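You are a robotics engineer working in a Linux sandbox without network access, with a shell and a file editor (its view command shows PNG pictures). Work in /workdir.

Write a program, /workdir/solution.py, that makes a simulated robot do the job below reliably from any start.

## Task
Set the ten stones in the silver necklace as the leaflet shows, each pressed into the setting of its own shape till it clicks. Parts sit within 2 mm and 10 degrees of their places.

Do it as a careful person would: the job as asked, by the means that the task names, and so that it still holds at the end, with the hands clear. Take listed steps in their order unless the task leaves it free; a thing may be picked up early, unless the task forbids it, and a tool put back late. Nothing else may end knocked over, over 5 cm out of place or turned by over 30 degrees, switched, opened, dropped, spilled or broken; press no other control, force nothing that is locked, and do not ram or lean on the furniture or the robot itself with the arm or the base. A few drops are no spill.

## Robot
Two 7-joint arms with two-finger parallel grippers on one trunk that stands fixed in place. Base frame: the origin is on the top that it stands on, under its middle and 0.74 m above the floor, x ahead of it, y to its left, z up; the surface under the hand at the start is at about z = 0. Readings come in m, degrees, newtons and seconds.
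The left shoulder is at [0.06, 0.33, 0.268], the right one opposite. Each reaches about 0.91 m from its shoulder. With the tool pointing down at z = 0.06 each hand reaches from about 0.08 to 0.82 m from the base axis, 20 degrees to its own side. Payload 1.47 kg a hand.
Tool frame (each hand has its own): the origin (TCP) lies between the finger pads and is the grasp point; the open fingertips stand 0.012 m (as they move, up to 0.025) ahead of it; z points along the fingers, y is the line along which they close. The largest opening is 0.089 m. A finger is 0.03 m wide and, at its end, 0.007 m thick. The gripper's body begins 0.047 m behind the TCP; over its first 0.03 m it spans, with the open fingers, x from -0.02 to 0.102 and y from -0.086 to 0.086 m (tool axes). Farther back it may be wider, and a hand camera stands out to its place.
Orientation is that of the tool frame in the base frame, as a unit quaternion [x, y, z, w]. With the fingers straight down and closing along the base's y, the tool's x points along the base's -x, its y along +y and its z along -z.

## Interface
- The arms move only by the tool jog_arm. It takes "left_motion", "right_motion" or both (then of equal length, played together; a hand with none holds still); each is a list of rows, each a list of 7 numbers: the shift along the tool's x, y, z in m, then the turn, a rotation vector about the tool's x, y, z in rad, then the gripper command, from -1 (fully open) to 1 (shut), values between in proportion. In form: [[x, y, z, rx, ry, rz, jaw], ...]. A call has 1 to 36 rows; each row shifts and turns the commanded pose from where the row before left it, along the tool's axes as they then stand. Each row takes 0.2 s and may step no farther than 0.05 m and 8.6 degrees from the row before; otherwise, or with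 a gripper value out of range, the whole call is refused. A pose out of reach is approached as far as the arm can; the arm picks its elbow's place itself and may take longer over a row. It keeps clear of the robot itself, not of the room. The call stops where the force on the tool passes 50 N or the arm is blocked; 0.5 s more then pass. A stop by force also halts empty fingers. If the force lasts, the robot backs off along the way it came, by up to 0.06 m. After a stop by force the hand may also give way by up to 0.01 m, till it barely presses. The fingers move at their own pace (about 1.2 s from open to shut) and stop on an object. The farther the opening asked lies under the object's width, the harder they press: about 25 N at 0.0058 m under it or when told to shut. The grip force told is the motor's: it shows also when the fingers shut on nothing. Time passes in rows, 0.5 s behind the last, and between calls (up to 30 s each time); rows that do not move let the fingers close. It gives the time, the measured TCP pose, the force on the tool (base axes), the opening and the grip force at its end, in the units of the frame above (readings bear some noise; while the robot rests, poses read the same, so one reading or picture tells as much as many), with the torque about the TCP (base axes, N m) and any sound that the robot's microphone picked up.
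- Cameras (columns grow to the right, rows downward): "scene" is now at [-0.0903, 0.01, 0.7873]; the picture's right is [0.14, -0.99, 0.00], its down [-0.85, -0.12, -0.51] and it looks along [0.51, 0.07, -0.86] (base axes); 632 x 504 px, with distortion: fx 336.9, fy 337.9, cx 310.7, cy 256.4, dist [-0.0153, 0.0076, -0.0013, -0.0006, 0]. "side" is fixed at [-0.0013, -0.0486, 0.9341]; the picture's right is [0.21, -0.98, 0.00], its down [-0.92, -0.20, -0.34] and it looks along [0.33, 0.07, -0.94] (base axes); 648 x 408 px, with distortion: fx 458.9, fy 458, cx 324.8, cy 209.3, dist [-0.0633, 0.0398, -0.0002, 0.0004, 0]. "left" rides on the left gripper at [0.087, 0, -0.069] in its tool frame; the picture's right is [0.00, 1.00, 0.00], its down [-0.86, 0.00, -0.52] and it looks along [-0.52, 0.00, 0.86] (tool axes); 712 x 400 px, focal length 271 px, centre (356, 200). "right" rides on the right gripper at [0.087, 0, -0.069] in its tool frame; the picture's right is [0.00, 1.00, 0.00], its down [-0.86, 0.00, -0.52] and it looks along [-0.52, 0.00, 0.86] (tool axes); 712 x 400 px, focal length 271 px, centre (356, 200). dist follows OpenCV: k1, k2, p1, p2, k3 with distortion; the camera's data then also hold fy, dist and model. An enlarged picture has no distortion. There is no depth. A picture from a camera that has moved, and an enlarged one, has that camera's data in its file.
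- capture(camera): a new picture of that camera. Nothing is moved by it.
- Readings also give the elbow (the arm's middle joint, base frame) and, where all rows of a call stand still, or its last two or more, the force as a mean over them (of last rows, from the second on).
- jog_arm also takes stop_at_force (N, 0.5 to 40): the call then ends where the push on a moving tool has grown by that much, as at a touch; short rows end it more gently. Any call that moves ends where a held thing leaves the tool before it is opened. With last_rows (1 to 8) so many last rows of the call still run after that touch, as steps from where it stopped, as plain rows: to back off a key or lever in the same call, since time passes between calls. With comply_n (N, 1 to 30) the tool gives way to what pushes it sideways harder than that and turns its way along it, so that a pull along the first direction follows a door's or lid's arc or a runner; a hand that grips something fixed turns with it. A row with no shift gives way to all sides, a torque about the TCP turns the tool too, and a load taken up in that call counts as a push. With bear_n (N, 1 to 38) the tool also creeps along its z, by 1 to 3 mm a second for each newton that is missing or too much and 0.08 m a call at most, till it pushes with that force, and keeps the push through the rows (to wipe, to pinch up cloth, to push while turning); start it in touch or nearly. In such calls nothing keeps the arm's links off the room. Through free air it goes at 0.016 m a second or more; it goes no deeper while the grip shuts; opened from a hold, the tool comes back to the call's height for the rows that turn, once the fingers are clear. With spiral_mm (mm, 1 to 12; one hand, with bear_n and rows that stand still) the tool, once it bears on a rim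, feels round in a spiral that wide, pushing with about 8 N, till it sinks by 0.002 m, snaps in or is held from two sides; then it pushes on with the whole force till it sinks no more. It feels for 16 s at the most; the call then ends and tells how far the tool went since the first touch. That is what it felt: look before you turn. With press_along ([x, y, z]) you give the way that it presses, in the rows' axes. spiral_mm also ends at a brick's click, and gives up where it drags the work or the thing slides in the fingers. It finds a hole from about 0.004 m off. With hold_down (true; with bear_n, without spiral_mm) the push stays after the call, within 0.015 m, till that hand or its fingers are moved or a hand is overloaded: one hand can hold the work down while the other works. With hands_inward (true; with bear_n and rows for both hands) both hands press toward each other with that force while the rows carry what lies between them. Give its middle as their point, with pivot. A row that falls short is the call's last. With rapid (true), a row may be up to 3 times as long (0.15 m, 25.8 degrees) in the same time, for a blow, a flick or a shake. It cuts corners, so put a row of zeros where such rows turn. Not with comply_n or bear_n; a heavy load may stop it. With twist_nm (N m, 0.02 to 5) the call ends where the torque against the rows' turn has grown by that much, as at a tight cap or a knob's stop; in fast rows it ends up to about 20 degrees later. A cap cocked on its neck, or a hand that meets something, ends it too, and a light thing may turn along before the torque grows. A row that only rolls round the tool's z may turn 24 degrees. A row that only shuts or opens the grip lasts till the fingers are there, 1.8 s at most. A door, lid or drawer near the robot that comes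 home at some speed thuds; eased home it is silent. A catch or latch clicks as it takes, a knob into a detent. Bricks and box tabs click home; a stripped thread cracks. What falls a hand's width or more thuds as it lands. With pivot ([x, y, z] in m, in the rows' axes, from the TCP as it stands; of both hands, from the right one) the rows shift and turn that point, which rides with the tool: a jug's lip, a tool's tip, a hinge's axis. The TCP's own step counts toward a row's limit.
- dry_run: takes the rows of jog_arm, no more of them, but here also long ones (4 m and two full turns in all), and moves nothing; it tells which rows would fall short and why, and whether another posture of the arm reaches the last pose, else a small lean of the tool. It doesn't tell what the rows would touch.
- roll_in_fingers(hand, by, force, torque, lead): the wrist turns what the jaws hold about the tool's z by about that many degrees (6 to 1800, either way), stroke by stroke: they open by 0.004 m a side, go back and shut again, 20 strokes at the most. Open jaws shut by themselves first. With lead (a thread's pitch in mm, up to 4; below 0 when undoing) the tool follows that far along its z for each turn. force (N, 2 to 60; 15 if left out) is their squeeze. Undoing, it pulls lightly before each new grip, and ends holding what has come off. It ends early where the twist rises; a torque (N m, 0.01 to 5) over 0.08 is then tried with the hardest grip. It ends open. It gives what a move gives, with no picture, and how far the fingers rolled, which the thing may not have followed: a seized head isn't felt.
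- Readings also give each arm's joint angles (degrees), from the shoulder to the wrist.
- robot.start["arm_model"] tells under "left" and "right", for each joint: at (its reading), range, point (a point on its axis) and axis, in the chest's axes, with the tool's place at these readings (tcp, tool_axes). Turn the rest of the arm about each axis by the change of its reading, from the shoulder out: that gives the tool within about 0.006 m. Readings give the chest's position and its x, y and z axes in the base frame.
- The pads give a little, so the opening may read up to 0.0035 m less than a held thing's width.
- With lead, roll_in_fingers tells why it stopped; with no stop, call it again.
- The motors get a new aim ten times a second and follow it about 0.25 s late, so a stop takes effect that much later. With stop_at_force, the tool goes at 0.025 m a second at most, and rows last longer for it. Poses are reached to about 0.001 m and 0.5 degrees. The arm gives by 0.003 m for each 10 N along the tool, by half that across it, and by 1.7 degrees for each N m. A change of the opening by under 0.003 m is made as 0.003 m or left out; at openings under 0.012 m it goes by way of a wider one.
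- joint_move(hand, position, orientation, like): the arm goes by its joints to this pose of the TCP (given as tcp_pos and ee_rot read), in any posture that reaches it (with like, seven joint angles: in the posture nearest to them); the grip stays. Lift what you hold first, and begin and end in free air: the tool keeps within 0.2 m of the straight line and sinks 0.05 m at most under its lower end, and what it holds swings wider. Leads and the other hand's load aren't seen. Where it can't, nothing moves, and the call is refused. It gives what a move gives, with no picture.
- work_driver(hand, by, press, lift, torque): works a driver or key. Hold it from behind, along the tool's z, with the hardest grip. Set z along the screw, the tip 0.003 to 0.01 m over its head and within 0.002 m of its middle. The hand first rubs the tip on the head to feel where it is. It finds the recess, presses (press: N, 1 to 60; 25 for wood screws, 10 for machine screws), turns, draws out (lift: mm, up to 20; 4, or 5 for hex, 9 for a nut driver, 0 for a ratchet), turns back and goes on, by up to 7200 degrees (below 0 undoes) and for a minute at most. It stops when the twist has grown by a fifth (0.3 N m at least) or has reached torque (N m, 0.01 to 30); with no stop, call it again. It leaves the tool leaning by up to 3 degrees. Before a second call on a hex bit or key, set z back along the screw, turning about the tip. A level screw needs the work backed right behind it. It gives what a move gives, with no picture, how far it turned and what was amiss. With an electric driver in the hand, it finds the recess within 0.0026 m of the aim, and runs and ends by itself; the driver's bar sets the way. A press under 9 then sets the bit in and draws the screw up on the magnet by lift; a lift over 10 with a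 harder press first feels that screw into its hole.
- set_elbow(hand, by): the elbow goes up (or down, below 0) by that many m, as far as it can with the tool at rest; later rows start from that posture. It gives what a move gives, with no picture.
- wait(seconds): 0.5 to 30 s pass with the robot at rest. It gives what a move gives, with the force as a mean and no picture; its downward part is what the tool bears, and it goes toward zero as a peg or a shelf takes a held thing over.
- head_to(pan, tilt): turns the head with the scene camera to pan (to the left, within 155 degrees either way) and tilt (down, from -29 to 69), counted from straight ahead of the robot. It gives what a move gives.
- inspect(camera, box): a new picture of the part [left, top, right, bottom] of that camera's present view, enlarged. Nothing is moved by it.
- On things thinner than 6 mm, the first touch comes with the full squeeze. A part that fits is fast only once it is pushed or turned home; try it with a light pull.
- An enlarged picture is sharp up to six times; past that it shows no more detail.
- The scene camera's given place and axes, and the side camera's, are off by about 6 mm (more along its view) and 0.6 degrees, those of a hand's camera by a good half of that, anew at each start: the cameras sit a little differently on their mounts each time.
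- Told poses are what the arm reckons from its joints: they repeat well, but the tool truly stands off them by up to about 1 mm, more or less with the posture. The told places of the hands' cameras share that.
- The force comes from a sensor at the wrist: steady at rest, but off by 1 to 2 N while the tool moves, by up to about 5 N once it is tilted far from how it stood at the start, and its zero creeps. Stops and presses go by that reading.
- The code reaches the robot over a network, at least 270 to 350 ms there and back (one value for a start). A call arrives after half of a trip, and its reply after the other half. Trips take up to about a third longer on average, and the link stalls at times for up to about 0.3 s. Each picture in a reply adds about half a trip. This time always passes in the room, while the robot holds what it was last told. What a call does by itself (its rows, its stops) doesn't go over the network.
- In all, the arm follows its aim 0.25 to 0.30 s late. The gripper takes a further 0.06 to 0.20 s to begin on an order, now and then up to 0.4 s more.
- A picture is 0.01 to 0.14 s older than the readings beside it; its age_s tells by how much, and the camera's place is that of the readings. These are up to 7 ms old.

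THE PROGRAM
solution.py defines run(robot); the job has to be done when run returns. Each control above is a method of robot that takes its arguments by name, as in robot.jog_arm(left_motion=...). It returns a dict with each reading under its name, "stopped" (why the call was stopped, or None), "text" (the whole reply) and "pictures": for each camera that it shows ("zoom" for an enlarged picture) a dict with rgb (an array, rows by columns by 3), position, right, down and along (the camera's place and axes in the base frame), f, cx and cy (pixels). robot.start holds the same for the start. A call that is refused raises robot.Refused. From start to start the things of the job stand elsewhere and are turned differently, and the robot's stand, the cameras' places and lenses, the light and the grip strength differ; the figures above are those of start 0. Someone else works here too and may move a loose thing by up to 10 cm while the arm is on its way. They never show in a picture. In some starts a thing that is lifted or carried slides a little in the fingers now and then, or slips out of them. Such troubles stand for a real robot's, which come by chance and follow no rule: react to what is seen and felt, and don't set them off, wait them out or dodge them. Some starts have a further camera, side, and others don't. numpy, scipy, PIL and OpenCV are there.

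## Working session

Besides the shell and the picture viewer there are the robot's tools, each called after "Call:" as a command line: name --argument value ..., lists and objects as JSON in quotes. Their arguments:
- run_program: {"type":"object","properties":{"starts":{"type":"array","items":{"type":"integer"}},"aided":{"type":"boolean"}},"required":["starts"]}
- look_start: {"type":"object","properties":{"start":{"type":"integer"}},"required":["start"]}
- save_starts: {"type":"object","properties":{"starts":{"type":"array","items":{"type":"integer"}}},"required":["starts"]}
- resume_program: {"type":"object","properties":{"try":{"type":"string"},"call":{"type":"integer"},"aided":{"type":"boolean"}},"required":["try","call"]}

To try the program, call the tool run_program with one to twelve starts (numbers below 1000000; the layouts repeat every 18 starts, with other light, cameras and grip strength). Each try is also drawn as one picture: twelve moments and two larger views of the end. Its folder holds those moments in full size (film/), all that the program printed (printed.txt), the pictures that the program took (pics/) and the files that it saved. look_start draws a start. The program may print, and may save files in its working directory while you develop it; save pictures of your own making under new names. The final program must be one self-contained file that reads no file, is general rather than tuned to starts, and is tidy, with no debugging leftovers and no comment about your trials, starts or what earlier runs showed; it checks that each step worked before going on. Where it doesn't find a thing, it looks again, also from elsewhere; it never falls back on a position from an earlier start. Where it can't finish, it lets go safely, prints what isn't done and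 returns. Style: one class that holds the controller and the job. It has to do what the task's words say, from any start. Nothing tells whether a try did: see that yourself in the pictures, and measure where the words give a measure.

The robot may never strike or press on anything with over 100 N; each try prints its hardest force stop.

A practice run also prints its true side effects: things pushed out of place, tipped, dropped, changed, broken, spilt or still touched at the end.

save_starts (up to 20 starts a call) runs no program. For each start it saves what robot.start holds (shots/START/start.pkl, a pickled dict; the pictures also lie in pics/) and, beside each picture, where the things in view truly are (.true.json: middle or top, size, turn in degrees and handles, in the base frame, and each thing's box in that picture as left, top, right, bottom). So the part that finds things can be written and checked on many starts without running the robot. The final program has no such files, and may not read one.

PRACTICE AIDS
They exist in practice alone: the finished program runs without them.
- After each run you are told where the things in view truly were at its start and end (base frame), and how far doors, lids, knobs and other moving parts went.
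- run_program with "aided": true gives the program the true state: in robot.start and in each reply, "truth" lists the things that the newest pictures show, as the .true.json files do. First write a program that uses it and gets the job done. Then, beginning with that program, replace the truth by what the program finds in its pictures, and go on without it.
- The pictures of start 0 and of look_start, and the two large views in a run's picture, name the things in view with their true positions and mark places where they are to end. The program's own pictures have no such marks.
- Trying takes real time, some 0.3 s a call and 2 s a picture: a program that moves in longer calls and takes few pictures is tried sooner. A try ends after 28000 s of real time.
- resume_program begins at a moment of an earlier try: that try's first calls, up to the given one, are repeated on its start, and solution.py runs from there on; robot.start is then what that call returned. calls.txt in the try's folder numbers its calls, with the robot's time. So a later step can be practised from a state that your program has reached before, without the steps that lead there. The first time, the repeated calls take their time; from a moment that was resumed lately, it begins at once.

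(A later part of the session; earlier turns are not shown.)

```bash
cd /workdir && ls && wc -l parts/*.py && cat build.sh && cat parts/00_head.py
```

```text
__pycache__
build.sh
collect.py
dev.py
fitneck.py
fits.pkl
job.py
kin.py
lib.py
mont.py
mounts.pkl
ortho.py
parts
pics
runs
shots
show.py
showd.py
solution.py
start0
t_cal.py
t_cal2.py
t_col.py
t_hover.py
t_plan.py
t_plan2.py
t_shape.py
t_st.py
t_sur.py
t_view.py
v
  135 parts/00_head.py
  201 parts/10_motion.py
   52 parts/20_camera.py
   32 parts/25_room.py
  157 parts/30_necklace.py
  166 parts/40_stones.py
   92 parts/45_survey.py
  835 total
#!/bin/sh
cd /workdir; cat parts/*.py > job.py
"""Sets ten stones in a silver necklace. Lengths are in metres and angles in radians."""
from types import SimpleNamespace as Record

import cv2
import numpy as np
from scipy.ndimage import gaussian_filter1d, map_coordinates
from scipy.optimize import least_squares
from scipy.spatial import ConvexHull
from scipy.spatial.transform import Rotation

MM = 1e-3
DEG = np.pi / 180
UP = np.array([0.0, 0.0, 1.0])
HANDS = ("right", "left")

# The gripper, in the tool frame.
FULL_OPENING = 0.0888
TIP = 25.5 * MM
FINGER_HALF_WIDTH = 15 * MM
FINGER_THICKNESS = 7 * MM
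CAMERA_PLACE = np.array([0.087, 0.0, -0.069])
TOOL_CORNERS = MM * np.array(
    [(x, side * y, z) for side in (1, -1) for x, y, z in (
        (14, 28, 24.5), (-14, 28, 24.5), (14, 64, -42), (-14, 64, -42), (-24, 60, -53),
        (60, 30, -47), (104, 28, -60), (112, 28, -100), (-55, 30, -85), (-55, 30, -122))])
TRAVEL_HEIGHT = 0.078


def unit(vector):
    return vector / np.linalg.norm(vector, axis=-1, keepdims=True)


def turn(vector):
    """The rotation matrix of a rotation vector."""
    return Rotation.from_rotvec(vector).as_matrix()


def pointing_down(yaw):
    """Tool axes with the fingers straight down and the camera on the side that yaw points to."""
    return turn(yaw * UP) @ np.diag([1.0, -1.0, -1.0])


def wrap(angle):
    return (angle + np.pi) % (2 * np.pi) - np.pi


def oval(long, short):
    angles = np.linspace(0, 2 * np.pi, 48, endpoint=False)
    return np.c_[long * np.cos(angles), short * np.sin(angles)]


def hull(points):
    """The corners of the convex hull, anticlockwise."""
    return points[ConvexHull(points).vertices]


def spread(corners, count):
    """Evenly spaced points round a convex outline, and its outward normals there."""
    sides = np.roll(corners, -1, 0) - corners
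    lengths = np.linalg.norm(sides, axis=1)
    ends = np.cumsum(lengths)
    along = (np.arange(count) + 0.5) * ends[-1] / count
    side = np.searchsorted(ends, along)
    points = corners[side] + sides[side] * (1 - (ends[side] - along) / lengths[side])[:, None]
    return points, unit(sides[side, ::-1] * [1, -1])


def kind_of_stone(name, outline, crown, peak, turns, colour, places):
    """A stone is a straight wall on a flat base, under a crown: rings (height, size) that shrink toward x = peak.

    Its x runs from the pendant to the clasp once it is set, and it looks the same after each of so many turns.
    Its colour is the logarithm of red and of blue over green."""
    outline, peak = hull(np.array(outline, float)) * MM, np.array([peak * MM, 0])
    rings = [(0, 1 - FOOT / np.abs(outline[:, 1]).max()), (FOOT, 1)] + [(z * MM, size) for z, size in crown]
    corners = np.vstack([np.c_[peak + size * (outline - peak), np.full(len(outline), z)] for z, size in rings])
    solid = ConvexHull(corners)
    edges = []
    for face, neighbours in enumerate(solid.neighbors):
        for other in neighbours[neighbours > face]:
            start, end = corners[np.intersect1d(solid.simplices[face], solid.simplices[other])]
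            faces, count = solid.equations[[face, other], :3], int(np.linalg.norm(end - start) / (1.2 * MM)) + 1
            if faces[0] @ faces[1] < 0.9999:
                edges += [(start + (end - start) * (i + 0.5) / count, (end - start) / count, *faces) for i in range(count)]
    middle = np.r_[(outline.min(0) + outline.max(0)) / 2, rings[-1][0] / 2]
    return Record(name=name, outline=outline, wall=rings[2][0], height=rings[-1][0], turns=turns,
                  colour=np.array(colour), corners=corners, faces=solid.equations, triangles=solid.simplices, edges=np.array(edges), middle=middle,
                  radius=np.linalg.norm(outline - middle[:2], axis=1).max(),
                  places=[np.array([x, y, 0]) * MM for x, y in places])


def dome(wall, height):
    return [(wall + up * (height - wall), size) for up, size in ((0, 1), (0.35, 0.91), (0.65, 0.74), (0.88, 0.46), (1, 0.12))]


# The stones in the leaflet's order, with the places of their settings on the necklace's board.
FOOT = 0.3 * MM
KINDS = [
    kind_of_stone("turquoise", oval(15.5, 11.5), dome(7.6, 14), 0, 2, (-1.1, -0.03), [(-54.05, 0)]),
    kind_of_stone("amber", [*oval(9, 9), (17.7, 1), (17.7, -1)], dome(7.8, 13), 3, 1, (0.62, -1.5), [(-100.49, 0)]),
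    kind_of_stone("amethyst", oval(11, 8), dome(8, 12), 0, 2, (0.65, 1.0), [(-43.17, 38.17), (-43.17, -38.17)]),
    kind_of_stone("jade", [(x * a, y * b) for x in (1, -1) for y in (1, -1) for a, b in ((8, 5.6), (5.6, 8))],
                  [(8, 1), (11, 0.62)], 0, 4, (-1.0, -0.9), [(-23.14, 64.77), (-23.14, -64.77)]),
    kind_of_stone("lapis", oval(9, 9)[4::8], [(8.3, 1), (12, 0.62)], 0, 6, (-0.4, 1.1), [(4.15, 81.38), (4.15, -81.38)]),
    kind_of_stone("carnelian", oval(7, 7), dome(8.2, 12), 0, 48, (1.5, -0.25), [(35.3, 87.2), (35.3, -87.2)]),
]

# The necklace on its board: the collar lies between two ellipses, given by their middles and half axes.
BOARD_HALF = np.array([122.5, 125]) * MM
COLLAR_EDGES = MM * np.array([[(36.0, 0), (67.05, 74.02)], [(31.46, 0), (106.36, 101.82)]])
COLLAR_TOP = 21 * MM
RIM_TOP = 24.8 * MM
PAD_HALF = np.array([87.5, 62.5]) * MM
PAD_TOP = 8 * MM


class Setback(Exception):
    """A step did not work; the job looks again and goes on from what it finds."""


class NecklaceSetter:
    def __init__(self, robot):
        self.robot = robot
        self.state = robot.start
        self.arms = {hand: self.read_arm(hand) for hand in HANDS}
        self.aim = {hand: self.pose(hand) for hand in HANDS}
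        self.opening = dict.fromkeys(HANDS, FULL_OPENING)
        self.mount = {}
        self.white = {}
        self.busy_hand = None
        self.room = None
        self.necklace = None
        self.pads = []
        self.settings = [Record(kind=kind, place=place, filled=False, done=False)
                         for kind in KINDS for place in kind.places]
```

```bash
cd /workdir && cat parts/10_motion.py parts/20_camera.py parts/25_room.py
```

```text
    # ------------------------------------------------------------------ kinematics

    def read_arm(self, hand):
        model = self.state["arm_model"][hand]
        chest, origin = np.array(self.state["chest axes"]).T, np.array(self.state["chest position"])
        axes = unit(np.array(model["axis"]) @ chest.T)
        return Record(
            at=np.radians(model["at"]), limits=np.radians(model["range"]), axes=axes,
            skew=np.array([np.cross(np.eye(3), axis) for axis in axes]),
            points=np.array(model["point"]) @ chest.T + origin, tcp=chest @ model["tcp"] + origin,
            tool=Rotation.from_matrix(chest @ np.array(model["tool_axes"]).T).as_matrix())

    def pose(self, hand):
        return np.array(self.state[hand + "_tcp_pos"]), Rotation.from_quat(self.state[hand + "_ee_rot"]).as_matrix()

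    def joints(self, hand):
        return np.radians(self.state[hand + "_joint angles"])

    def forward(self, hand, postures):
        """For each posture: the tool's place and axes, and a point and the axis of each joint."""
        arm = self.arms[hand]
        change = (np.atleast_2d(postures) - arm.at)[..., None, None]
        count = len(change)
        rotation, shift = np.tile(np.eye(3), (count, 1, 1)), np.zeros((count, 3))
        points, axes = np.zeros((2, count, 7, 3))
        for i, skew in enumerate(arm.skew):
            points[:, i], axes[:, i] = rotation @ arm.points[i] + shift, rotation @ arm.axes[i]
            rotation = rotation @ (np.eye(3) + np.sin(change[:, i]) * skew + (1 - np.cos(change[:, i])) * (skew @ skew))
            shift = points[:, i] - rotation @ arm.points[i]
        return rotation @ arm.tcp + shift, rotation @ arm.tool, points, axes

    def inverse(self, hand, places, tools, seeds):
        """Postures near the seeds that reach the poses, and which of them truly do."""
        postures = np.array(seeds, float, ndmin=2)
        low, high = self.arms[hand].limits.T
        for _ in range(20):
            place, tool, points, axes = self.forward(hand, postures)
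            miss = np.hstack([places - place, 0.3 * Rotation.from_matrix(tools @ tool.transpose(0, 2, 1)).as_rotvec()])
            jacobian = np.concatenate([np.cross(axes, place[:, None] - points), 0.3 * axes], 2)
            damped = jacobian.transpose(0, 2, 1) @ jacobian + 1e-4 * np.eye(6)
            step = (jacobian @ np.linalg.solve(damped, miss[..., None]))[..., 0]
            postures += step / np.maximum(1, np.abs(step).max(1, keepdims=True) / 0.5)
            postures[:, :6] = np.clip(postures[:, :6], low[:6] + 15 * DEG, high[:6] - 15 * DEG)
        return postures, np.linalg.norm(miss, axis=1) < 0.5 * MM

    def body(self, hand, postures):
        """The moving part of the arm as balls: their middles for each posture, and their radii."""
        place, tool, points, axes = self.forward(hand, postures)
        shoulder, upper, elbow, wrist, flange = (points[:, i] for i in (1, 2, 3, 5, 6))
        bend = wrist + axes[:, 4] * ((elbow - wrist) * axes[:, 4]).sum(1, keepdims=True)
        balls = [((shoulder + upper) / 2, 0.08), (upper, 0.08), (elbow, 0.095), (bend, 0.08),
                 ((2 * bend + wrist) / 3, 0.065), ((bend + 2 * wrist) / 3, 0.065), (wrist, 0.08),
                 (flange - 0.097 * tool[..., 2], 0.06), (flange, 0.048)]
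        middles = np.concatenate([np.stack([middle for middle, _ in balls], 1),
                                  place[:, None] + TOOL_CORNERS @ tool.transpose(0, 2, 1)], 1)
        return middles, np.r_[[radius for _, radius in balls], np.zeros(len(TOOL_CORNERS))]

    def clearance(self, hand, postures):
        """For each posture, the room that is left beyond the safety margins."""
        middles, radii = self.body(hand, postures)
        x, y, z = np.moveaxis(middles, 2, 0)
        link = radii > 0
        ahead = self.room.leaflet_foot - middles[..., :2] @ self.room.leaflet_normal
        leaflet = np.maximum(0.88 * (ahead + 0.53 * z), z - 0.275)
        gaps = [self.room.wall - y - 0.025, ahead + 0.19, leaflet - 0.008 - 0.012 * link,
                np.where(link, z - 0.04, 1.0), np.hypot(x - np.clip(x, -0.1, 0.03), y) - 0.085]
        for name, arm in self.arms.items():
            column = np.maximum(np.hypot(x - arm.points[0, 0], y - arm.points[0, 1]) - 0.085, z - 0.36)
            gaps.append(np.where((name != hand) | (np.arange(len(radii)) > 5), column, 1.0))
            if name != hand:
                others, sizes = self.body(name, self.joints(name))
                apart = np.linalg.norm(middles[:, :, None] - others[0], axis=3) - sizes
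                gaps.append(apart.min(2) - 0.04)
        return (np.min(gaps, 0) - radii).min(1)

    def strain(self, hand, postures):
        """How awkward each posture is; infinite where it is not safe."""
        limits = self.arms[hand].limits
        reach = (postures - limits.mean(1)) / (np.diff(limits)[:, 0] / 2)
        room = self.clearance(hand, postures)
        cost = (2 * (reach ** 6).sum(1) + 0.15 * postures[:, 2] ** 2 + 0.15 * postures[:, 4] ** 2
                + 2 * np.maximum(0, 35 * DEG - postures[:, 3]) + 0.5 * np.maximum(0, 1 - room / 0.03))
        return np.where((room > 0) & (np.abs(postures[:, 6]) < 150 * DEG), cost, np.inf)

    def postures_for(self, hand, poses):
        """The best posture for each pose, and what it costs to go there."""
        places, tools = (np.array(part) for part in zip(*poses))
        arm, now = self.arms[hand], self.joints(hand)
        offset = places - arm.points[0]
        bearing = np.arctan2(offset[:, 1], offset[:, 0])
        swivels = np.radians([-75, -50, -25, 0, 25, 50, 75])
        seeds = np.tile([0, -10 * DEG, 0, 110 * DEG, 0, 80 * DEG, 0], (len(poses), len(swivels) + 1, 1))
        seeds[:, 1:, 0] = arm.axes[0, 2] * bearing[:, None] - swivels
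        seeds[:, 1:, 2] = swivels
        seeds[:, 0] = now
        each = seeds.shape[1]
        postures, reached = self.inverse(hand, places.repeat(each, 0), tools.repeat(each, 0), seeds.reshape(-1, 7))
        postures[:, 6] = wrap(postures[:, 6])
        way = np.linalg.norm((postures - now) * [1, 1, 1, 1, 0.7, 0.7, 0.4], axis=1)
        cost = np.where(reached, self.strain(hand, postures) + 0.5 * way, np.inf).reshape(-1, each)
        best = cost.argmin(1) + each * np.arange(len(poses))
        return postures[best], cost.min(1)

    def leg(self, hand, start, end):
        """Short joint moves that lead from one posture to another clear of everything, or None."""
        count = int(np.abs(end - start)[:6].max() / (30 * DEG)) + 1
        stops = np.linspace(start, end, count + 1)
        places, tools = self.forward(hand, stops)[:2]
        places[:, 2] = np.linspace(places[0, 2], places[-1, 2], count + 1)
        level, reached = self.inverse(hand, places, tools, stops)
        stops[reached] = level[reached]
        path = np.concatenate([np.linspace(a, b, 16) for a, b in zip(stops, stops[1:])])
        room = self.clearance(hand, path)
        middles, radii = self.body(hand, path)
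        lowest = (middles[..., 2] - radii).min(1)
        if room.min() < min(room[0], 0) - 4 * MM or lowest.min() < min(lowest[0] - MM, 0.042):
            return None
        return list(stops[1:])

    def route(self, hand, goal):
        """A way to a posture: straight, or else over postures that are drawn in and up."""
        now = self.joints(hand)
        straight = self.leg(hand, now, goal)
        if straight:
            return straight
        for lift, draw in ((0.03, 0), (0.06, 0.05), (0.12, 0.1), (0.25, 0.05), (0.3, 0.15)):
            places, tools = self.forward(hand, [now, goal])[:2]
            places += lift * UP + draw * unit(np.array([0.2, 0, 0]) - places * [1, 0.3, 0])
            (out, back), reached = self.inverse(hand, places, tools, [now, goal])
            if reached.all():
                legs = [self.leg(hand, a, b) for a, b in ((now, out), (out, back), (back, goal))]
                if all(legs):
                    return sum(legs, [])
        return None

    # ---------------------------------------------------------------------- moving

    def travel(self, hand, poses, penalties=0.0):
        """Goes through free air to the handiest of the poses and tells which one that was."""
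        postures, cost = self.postures_for(hand, poses)
        cost = cost + penalties
        for index in np.argsort(cost)[:8]:
            stops = self.route(hand, postures[index]) if np.isfinite(cost[index]) else None
            if stops and self.follow(hand, stops, poses[index]):
                return index
        raise Setback(f"the {hand} arm finds no free way")

    def follow(self, hand, stops, goal):
        poses = list(zip(*self.forward(hand, stops)[:2]))
        poses[-1] = goal
        for posture, (place, tool) in zip(stops, poses):
            try:
                self.state = self.robot.joint_move(
                    hand=hand, position=place.tolist(), orientation=Rotation.from_matrix(tool).as_quat().tolist(),
                    like=np.degrees(posture).tolist())
            except self.robot.Refused:
                return False
            self.aim[hand] = self.pose(hand) if self.state["stopped"] else (place, tool)
            if self.state["stopped"]:
                raise Setback(f"the {hand} arm was stopped: {self.state['stopped']}")
        return True

    def jog(self, hand, rows, **options):
        jaw = float(np.clip(1 - 2 * self.opening[hand] / FULL_OPENING, -1, 1))
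        rows = [[*map(float, row), jaw] for row in rows]
        self.state = self.robot.jog_arm(**{hand + "_motion": rows}, **options)
        return self.state["stopped"]

    def glide(self, hand, place, tool=None, step=0.03, **options):
        """A short straight move. Tells why it was stopped, if it was."""
        start, facing = self.aim[hand]
        tool = facing if tool is None else tool
        spin = Rotation.from_matrix(facing.T @ tool).as_rotvec()
        count = min(int(max(np.linalg.norm(place - start) / step, np.linalg.norm(spin) / (7 * DEG))) + 1, 36)
        rows = [[*(facing @ turn(spin * i / count)).T @ (place - start) / count, *spin / count] for i in range(count)]
        stopped = self.jog(hand, rows, **options)
        self.aim[hand] = self.pose(hand) if stopped else (np.array(place), tool)
        return stopped

    def rise(self, hand, height=TRAVEL_HEIGHT):
        place = self.aim[hand][0]
        if place[2] < height:
            self.glide(hand, np.r_[place[:2], height], step=0.015)

    def set_opening(self, hand, opening):
        self.opening[hand] = opening
        self.jog(hand, np.zeros((1, 6)))

    def park(self, hand):
        """Takes the hand up and to its own side, out of the other's way and of the head's view."""
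        side = np.sign(self.arms[hand].points[0, 1])
        spots = [(0.33, side * y, z) for y in (0.5, 0.42, 0.36) for z in (0.5, 0.42)]
        poses = [(np.array(spot), pointing_down(yaw)) for spot in spots for yaw in np.radians([-45, 0, 45])]
        self.travel(hand, poses, np.array([-10 * abs(place[1]) - 3 * place[2] for place, _ in poses]))

    def use(self, hand):
        """Makes this hand the working one and parks the other."""
        if self.busy_hand not in (None, hand):
            self.park(self.busy_hand)
        self.busy_hand = hand

    # --------------------------------------------------------------------- cameras

    def view(self, picture, hand=None):
        """A picture with its camera's data; a hand camera's place is corrected by its measured mount."""
        axes = Rotation.from_matrix(np.array([picture["right"], picture["down"], picture["along"]]).T).as_matrix()
        view = Record(rgb=np.asarray(picture["rgb"]), told=(np.array(picture["position"]), axes), hand=hand,
                      focal=np.array([picture["f"], picture.get("fy", picture["f"])]),
                      centre=np.array([picture["cx"], picture["cy"]]), dist=picture.get("dist"))
        if hand:
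            view.grip, view.opening = self.pose(hand), self.state[hand + "_width"]
        return self.mounted(view, self.mount.get(hand, np.zeros(6)))

    @staticmethod
    def mounted(view, mount):
        place, axes = view.told
        view.place, view.axes = place + axes @ mount[:3], axes @ turn(mount[3:])
        return view

    @staticmethod
    def project(view, points):
        """Pixel columns and rows of points; the middle of the first pixel is (0, 0)."""
        local = (points - view.place) @ view.axes
        flat = local[..., :2] / np.maximum(local[..., 2:], 1e-3)
        if view.dist is not None:
            k1, k2, p1, p2, k3 = view.dist
            x, y = np.moveaxis(flat, -1, 0)
            r = np.minimum(x * x + y * y, 2.5)
            flat = flat * (1 + k1 * r + k2 * r ** 2 + k3 * r ** 3)[..., None] + np.stack(
                [2 * p1 * x * y + p2 * (r + 2 * x * x), p1 * (r + 2 * y * y) + 2 * p2 * x * y], -1)
        return view.centre + view.focal * flat - 0.5

    @staticmethod
    def rays(view, pixels):
        flat = (np.asarray(pixels) + 0.5 - view.centre) / view.focal
        return unit(np.concatenate([flat, np.ones_like(flat[..., :1])], -1) @ view.axes.T)

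    def look(self, camera, middle, size):
        """An enlarged picture that shows a box of this size around a point."""
        hand = camera if camera in HANDS else None
        whole = self.view(self.robot.start["pictures"][camera], hand)
        if hand:
            place, tool = self.pose(hand)
            start_tool = Rotation.from_quat(self.robot.start[hand + "_ee_rot"]).as_matrix()
            whole.told = place + tool @ CAMERA_PLACE, tool @ start_tool.T @ whole.told[1]
            self.mounted(whole, self.mount.get(hand, np.zeros(6)))
        corners = self.project(whole, middle + np.array(size) * (np.indices((2, 2, 2)).reshape(3, -1).T - 0.5))
        frame = np.array(whole.rgb.shape[1::-1])
        half = frame / 2 * np.clip((np.ptp(corners, axis=0) / frame).max(), 1 / 6, 1)
        centre = np.clip((corners.min(0) + corners.max(0)) / 2, half, frame - half)
        box = np.round([*(centre - half), *(centre + half)]).astype(int).tolist()
        return self.view(self.robot.inspect(camera=camera, box=box)["pictures"]["zoom"], hand)

    # -------------------------------------------------------------- what is around

    @staticmethod
    def outside(slab, points):
        """How far points lie outside a slab, seen from above; below zero inside it."""
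        beyond = np.abs((points[..., :2] - slab.middle) @ turn(slab.yaw * UP)[:2, :2]) - slab.half
        return np.linalg.norm(np.maximum(beyond, 0), axis=-1) + np.minimum(beyond.max(-1), 0)

    def slabs(self):
        return [self.necklace, *self.pads]

    def ground(self, points, margin=0.0):
        """The height of the table, pad or board under points."""
        return np.max([np.where(self.outside(slab, points) < margin, slab.top, 0) for slab in self.slabs()], 0)

    def stand_by(self, hand, target, offsets, penalty=None, height=TRAVEL_HEIGHT):
        """Hovers upright so that the target lies at one of the offsets, given along the tool's x and y."""
        poses = []
        for tool in map(pointing_down, np.arange(0, 360, 15) * DEG):
            poses += [(np.r_[target[:2] - tool[:2, :2] @ offset, height], tool) for offset in offsets]
        penalties = np.array([penalty(place + tool @ CAMERA_PLACE) for place, tool in poses]) if penalty else 0.0
        self.travel(hand, poses, penalties)

    def side_view(self, hand, target, earlier):
        """Goes to see a stone from the side: past the board and pads, and across the earlier side views."""
        def penalty(camera):
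            line = target + np.linspace(0.008, 0.04, 17)[:, None] * unit(camera - target) - 0.006 * UP
            hidden = np.maximum(self.ground(line) - line[:, 2], 0).max()
            bearing = unit((camera - target)[:2])
            return 250 * hidden + sum(4 * (bearing @ unit((view.place - target)[:2])) ** 2 for view in earlier)
        self.stand_by(hand, target, [(-0.04, 0.125), (-0.04, -0.125)], penalty)
```

```bash
cd /workdir && cat parts/30_necklace.py parts/45_survey.py
```

```text
    # ---------------------------------------------------------------- the necklace

    def from_above(self, view, image, middle, reach, cell, height, fill=0):
        """An image redrawn on a level plane; rows run along x and columns along y. Also gives the cells' places."""
        steps = np.arange(-round(reach / cell), round(reach / cell) + 1) * cell
        grid = np.stack(np.meshgrid(middle[0] + steps, middle[1] + steps, [height], indexing="ij"), -1)[:, :, 0]
        pixels = self.project(view, grid).astype(np.float32)
        return cv2.remap(image.astype(np.float32), pixels, None, cv2.INTER_LINEAR, borderValue=(fill,) * 3), grid

    @staticmethod
    def best_match(image, grid, pattern, yaws, allowed=True):
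        """Where and how turned the image is highest on a pattern's +1 parts and lowest on its -1 parts."""
        cell = grid[1, 0, 0] - grid[0, 0, 0]
        steps = np.arange(-round(0.13 / cell), round(0.13 / cell) + 1) * cell
        points = np.stack(np.meshgrid(steps, steps, indexing="ij"), -1)
        found = []
        for yaw in yaws:
            signs = pattern(points @ turn(yaw * UP)[:2, :2])
            weights = (signs > 0) / np.sum(signs > 0) - (signs < 0) / np.sum(signs < 0)
            score = np.where(allowed, cv2.filter2D(image, -1, weights, borderType=cv2.BORDER_CONSTANT), -np.inf)
            at = np.unravel_index(score.argmax(), score.shape)
            found.append((score[at], grid[at][:2], yaw))
        return max(found, key=lambda match: match[0])

    @staticmethod
    def collar_pattern(points):
        inner, outer = (np.linalg.norm((points - middle) / half, axis=-1) for middle, half in COLLAR_EDGES)
        collar = (inner > 1) & (outer < 1) & (points[..., 0] < 0.04)
        for kind in KINDS:
            for place in kind.places:
                collar &= np.linalg.norm((points - place[:2]) / np.abs(kind.outline).max(0), axis=-1) > 1.1
        board = ((inner < 1) | (outer > 1)) & (inner > 0.7) & (outer < 1.2) & (points[..., 0] < 0.04)
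        return 1 * collar - 1 * board

    def match_necklace(self, view, middle, reach, cell, yaws):
        """The necklace as a bright collar on a dark board, to within about one cell."""
        grey, grid = self.from_above(view, view.rgb.mean(2), middle, reach + 0.13, cell, COLLAR_TOP, np.nan)
        level = np.nan_to_num(np.clip(np.log((grey + 5) / np.nanmean(grey + 5)), -0.6, 0.4))
        allowed = np.abs(grid[..., :2] - middle[:2]).max(-1) <= reach
        score, middle, yaw = self.best_match(level, grid, self.collar_pattern, yaws, allowed)
        if score < 0.25:
            raise Setback("the necklace is not in view")
        return Record(middle=middle, yaw=yaw, half=BOARD_HALF, top=COLLAR_TOP, rise=0.0)

    @staticmethod
    def placed(slab, points):
        return points @ turn(slab.yaw * UP).T + [*slab.middle, slab.rise]

    @staticmethod
    def moved(slab, change):
        return Record(**{**vars(slab), "middle": slab.middle + change[:2], "rise": slab.rise + change[2],
                         "yaw": slab.yaw + change[3]})

    def behind_gripper(self, view, points):
        """Which points the fingers, or what they hold, hide from a hand's camera."""
        if view.hand is None:
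            return np.zeros(len(points), bool)
        place, tool = view.grip
        camera, ends = (view.place - place) @ tool, (points - place) @ tool
        line = camera + np.linspace(0.3, 1, 40)[:, None, None] * (ends - camera)
        x, y, z = np.moveaxis(line, -1, 0)
        width = view.opening / 2 + 0.009 + np.clip(0.6 * (0.018 - z), 0, 0.06)
        return ((np.abs(x) < 0.02) & (np.abs(y) < width) & (z < TIP + 0.006)).any(0)

    def find_edges(self, view, image, points, outward, reach, least):
        """Near each point of an outline, the place where the image rises most steeply outward."""
        pixels = self.project(view, points)
        along = self.project(view, points + 0.1 * MM * np.cross(UP, outward)) - pixels
        across = self.project(view, points + 0.1 * MM * outward) - pixels
        normals = unit(along[:, ::-1] * [1, -1])
        normals *= np.sign((normals * across).sum(1, keepdims=True))
        span = max(3, reach * np.median(np.linalg.norm(along, axis=1)) / (0.1 * MM))
        steps = np.arange(-span, span, 0.25)
        lines = pixels[:, None] + steps[:, None] * normals[:, None]
        slope = gaussian_filter1d(map_coordinates(image, lines.T[::-1], order=1).T, 4, axis=1, order=1) * 4
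        best = slope.argmax(1)
        found = ((lines > 0) & (lines < np.array(image.shape[::-1]) - 1)).all((1, 2))
        found &= (slope.max(1) > least) & (best > 1) & (best < len(steps) - 2) & ~self.behind_gripper(view, points)
        return found, (pixels + steps[best, None] * normals)[found], normals[found]

    def necklace_edges(self, view, necklace, reach):
        """The collar's edges and the empty settings' mouths: model points, pixels and normals."""
        camera = (view.place - [*necklace.middle, 0]) @ turn(necklace.yaw * UP)
        points, outward = [], []
        for (middle, half), sign in zip(COLLAR_EDGES, (1, -1)):
            edge, normals = spread(oval(*half), 140)
            angles = np.arctan2(*(edge / half).T[::-1])
            keep = (np.abs(angles) > 88 * DEG) & (np.abs(angles) < 174 * DEG)
            points += [np.c_[half * np.c_[np.cos(angles), np.sin(angles)] + middle, np.full(140, COLLAR_TOP)][keep]]
            outward += [np.c_[sign * normals, np.zeros(140)][keep]]
        for setting in self.settings:
            if not setting.filled:
                edge, normals = (np.c_[part, np.zeros(24)] for part in spread(setting.kind.outline, 24))
                sight = setting.place + edge + RIM_TOP * UP - camera
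                facing = (sight * normals).sum(1, keepdims=True) / -sight[:, 2:]
                lip = np.where(facing > 0, 0.3 * MM * normals - 1.34 * MM * UP, 0.9 * MM * normals)
                keep = np.abs(facing[:, 0]) > 0.45
                points += [(setting.place + edge + RIM_TOP * UP + lip)[keep]]
                outward += [normals[keep]]
        points, outward = np.vstack(points), np.vstack(outward) @ turn(necklace.yaw * UP).T
        brightness = np.log(cv2.GaussianBlur(view.rgb.mean(2), (0, 0), 0.7) + 40)
        found, pixels, normals = self.find_edges(view, brightness, self.placed(necklace, points), outward, reach, 0.04)
        return points[found], pixels, normals

    def edge_misses(self, view, slab, edges):
        """How many pixels the model lies off the edges, less the little that blur shifts them all."""
        points, pixels, normals = edges
        misses = ((self.project(view, self.placed(slab, points)) - pixels) * normals).sum(1)
        return misses - np.clip(np.clip(misses, -1, 2).sum() / max(len(misses), 1), 0, 0.8)

    def fit_slab(self, view, slab, find, reaches, doubt):
        """Shifts and turns a slab till its edges lie on those in the picture. Also gives the edges that agree."""
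        change = np.zeros(4)
        for reach in reaches:
            edges = find(view, self.moved(slab, change), reach)
            change = least_squares(
                lambda guess: np.r_[self.edge_misses(view, self.moved(slab, guess), edges), guess / doubt],
                change, loss="soft_l1", f_scale=0.5, x_scale=doubt, max_nfev=20).x
        slab = self.moved(slab, change)
        agree = np.abs(self.edge_misses(view, slab, edges)) < 1.5
        return slab, tuple(part[agree] for part in edges)

    def fit_necklace(self, view, reach):
        """The necklace as a hand's camera sees it, searched for this far from where it was last."""
        yaws = self.necklace.yaw + np.linspace(-1, 1, 2 * int(reach / 0.004) + 1) * min(4 * reach, 0.7)
        rough = self.match_necklace(view, self.necklace.middle, reach, 1.5 * MM, yaws)
        necklace, edges = self.fit_slab(view, rough, self.necklace_edges, np.array([3, 2, 1, 0.6]) * MM,
                                        np.array([5 * MM, 5 * MM, 3 * MM, 3 * DEG]))
        if len(edges[0]) < 40:
            raise Setback("the necklace's edges are not clear")
        return necklace, edges

    def solve_mount(self, views):
        """How a hand's camera truly sits on its mount, and the necklace's place, from several views of it."""
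        fits = [self.fit_necklace(view, 0.03) for view in views]
        first = self.moved(fits[0][0], [0, 0, -fits[0][0].rise, 0])
        doubt = np.r_[[4 * MM] * 3, [0.4 * DEG] * 3, 0.02, 0.02, 0.3 * MM, 0.1,
                      [0.15 * MM, 0.15 * MM, 0.15 * MM, 0.05 * DEG] * len(views)]

        def misses(guess):
            return np.concatenate([guess / doubt] + [
                0.3 * self.edge_misses(self.mounted(view, guess[:6]), self.moved(first, guess[6:10] + slack), edges)
                for view, (_, edges), slack in zip(views, fits, guess[10:].reshape(-1, 4))])
        solved = least_squares(misses, np.zeros(len(doubt)), x_scale=doubt, max_nfev=20)
        self.last = solved
        return solved.x[:6], self.moved(first, solved.x[6:10])

    def measure_white(self, view):
        """The colour cast of a camera, from the silver of the collar."""
        points = np.mgrid[-0.08:0.04:0.003, -0.11:0.11:0.003].reshape(2, -1).T
        points = points[self.collar_pattern(points) > 0]
        pixels = self.project(view, self.placed(self.necklace, np.c_[points, np.full(len(points), COLLAR_TOP)]))
        pixels = pixels[((pixels >= 0) & (pixels < view.rgb.shape[1::-1])).all(1)].astype(int)
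        colours = view.rgb[pixels[:, 1], pixels[:, 0]]
        silver = np.median(colours[colours.sum(1) >= np.median(colours.sum(1))], 0)
        self.white[view.hand] = silver / silver[1]

    # ------------------------------------------------------------------- the table

    def warmth(self, view, blur=0.8):
        """High on the wood; low on the felt, the board, the leaflet and the walls."""
        chroma = self.chroma(view, blur)
        return np.clip(chroma[..., 0] - chroma[..., 1], -0.1, 0.9)

    def measure_room(self, view):
        """The wall along the table's left edge and the foot of the leaflet, from the head's whole view."""
        warmth, grid = self.from_above(view, self.warmth(view), self.necklace.middle, 0.8, 4 * MM, 0)
        grey, _ = self.from_above(view, view.rgb.mean(2), self.necklace.middle, 0.8, 4 * MM, 0)
        round_board = np.abs(self.outside(self.necklace, grid) - 0.1) < 0.08
        wood = warmth > 0.55 * np.percentile(warmth[round_board], 70)
        _, labels = cv2.connectedComponents(cv2.morphologyEx(wood.astype(np.uint8), cv2.MORPH_OPEN, np.ones((3, 3))))
        table = labels == np.bincount(labels[round_board & (labels > 0)]).argmax()
        ends = np.where(table, grid[..., 1], -np.inf).max(1)
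        wall = np.percentile(ends[table.sum(1) > 40], 75)
        paper = ~wood & (grey > 0.6 * np.median(grey[table])) & (grid[..., 0] > self.necklace.middle[0] + 0.11)
        paper = cv2.morphologyEx(paper.astype(np.uint8), cv2.MORPH_OPEN, np.ones((3, 5))) > 0
        columns = np.flatnonzero(paper.any(0) & (np.abs(grid[0, :, 1] - self.necklace.middle[1]) < 0.4))
        feet = grid[paper.argmax(0)[columns], columns, :2]
        lines = []
        for normal in (np.array([np.cos(angle), np.sin(angle)]) for angle in np.arange(-15, 16) * DEG):
            ahead = feet @ normal
            near = (np.abs(ahead - ahead[:, None]) < 5 * MM) & (ahead < np.percentile(ahead, 20) + 0.06)
            lines.append((near.sum(1).max(), normal, ahead[near[near.sum(1).argmax()]].mean()))
        _, normal, foot = max(lines, key=lambda line: line[0])
        self.room = Record(wall=wall, leaflet_normal=normal, leaflet_foot=foot - 3 * MM)

    def on_table(self, points):
        x, y = points[..., 0], points[..., 1]
        return ((points[..., :2] @ self.room.leaflet_normal < self.room.leaflet_foot)
                & (np.abs(y - self.necklace.middle[1]) < self.room.wall - self.necklace.middle[1] - 0.01)
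                & (x > self.necklace.middle[0] - 0.38))

    @staticmethod
    def pad_pattern(points):
        beyond = (np.abs(points) - PAD_HALF).max(-1)
        return 1 * ((beyond > 0) & (beyond < 0.012)) - 1 * ((beyond < -0.003) & (beyond > -0.03))

    def pad_edges(self, view, pad, reach):
        felt = (PAD_HALF - 2 * MM) * [[1, 1], [-1, 1], [-1, -1], [1, -1]]
        edge, normals = spread(felt, 160)
        points, outward = np.c_[edge, np.full(160, PAD_TOP)], np.c_[normals, np.zeros(160)] @ turn(pad.yaw * UP).T
        found, pixels, normals = self.find_edges(view, self.warmth(view), self.placed(pad, points), outward, reach, 0.025)
        return points[found], pixels, normals

    def fit_pad(self, view, pad):
        return self.fit_slab(view, pad, self.pad_edges, np.array([6, 3, 1.5]) * MM,
                             np.array([4 * MM, 4 * MM, 0.01 * MM, 2 * DEG]))[0]

    def match_pad(self, view, middle):
        warmth, grid = self.from_above(view, self.warmth(view), middle, 0.3, 3 * MM, PAD_TOP, np.nan)
        level = np.nan_to_num(warmth - 0.6 * np.nanpercentile(warmth, 80))
        allowed = self.on_table(grid + [0.06, 0, 0]) & (self.outside(self.necklace, grid) > 0.05)
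        score, middle, yaw = self.best_match(level, grid, self.pad_pattern, np.arange(-90, 90, 3) * DEG, allowed)
        self.last = score
        if score < 0.15:
            return []
        return [self.fit_pad(view, Record(middle=middle, yaw=yaw, half=PAD_HALF, top=PAD_TOP, rise=0.0))]

    def spot_stones(self, view):
        """The stones that a picture shows outside the finished settings: their kinds and rough middles."""
        chroma, spots = self.chroma(view, 1.0), []
        for kind in KINDS:
            share = self.share(chroma, kind)
            count, labels, sizes, centres = cv2.connectedComponentsWithStats((share > 0.3).astype(np.uint8))
            strong = np.bincount(labels[share > 0.45], minlength=count)
            for label in np.flatnonzero(strong[1:] >= 8) + 1:
                ray = self.rays(view, centres[label])
                at = view.place + ray * (0.012 - view.place[2]) / min(ray[2], -0.05)
                at = view.place + ray * (self.ground(at) + 0.007 - view.place[2]) / min(ray[2], -0.05)
                cell = ((at - view.place) @ view.axes[:, 2] / view.focal[0]) ** 2 * (ray @ view.axes[:, 2])
                area = sizes[label, cv2.CC_STAT_AREA] * cell / kind.radius ** 2
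                if 0.4 < area < 9 and self.on_table(at) and not any(
                        setting.done and setting.kind is kind and np.linalg.norm((self.mouth(setting) - at)[:2]) < 0.02
                        for setting in self.settings):
                    spots.append(Record(kind=kind, at=at, area=area))
        return self.merged(sorted(spots, key=lambda spot: -spot.area))

    @staticmethod
    def merged(spots):
        """The spots without those that repeat an earlier one."""
        kept = []
        for spot in spots:
            if not any(other.kind is spot.kind and np.linalg.norm(other.at - spot.at) < 0.015 for other in kept):
                kept.append(spot)
        return kept

    def mouth(self, setting):
        return self.placed(self.necklace, setting.place + RIM_TOP * UP)
```

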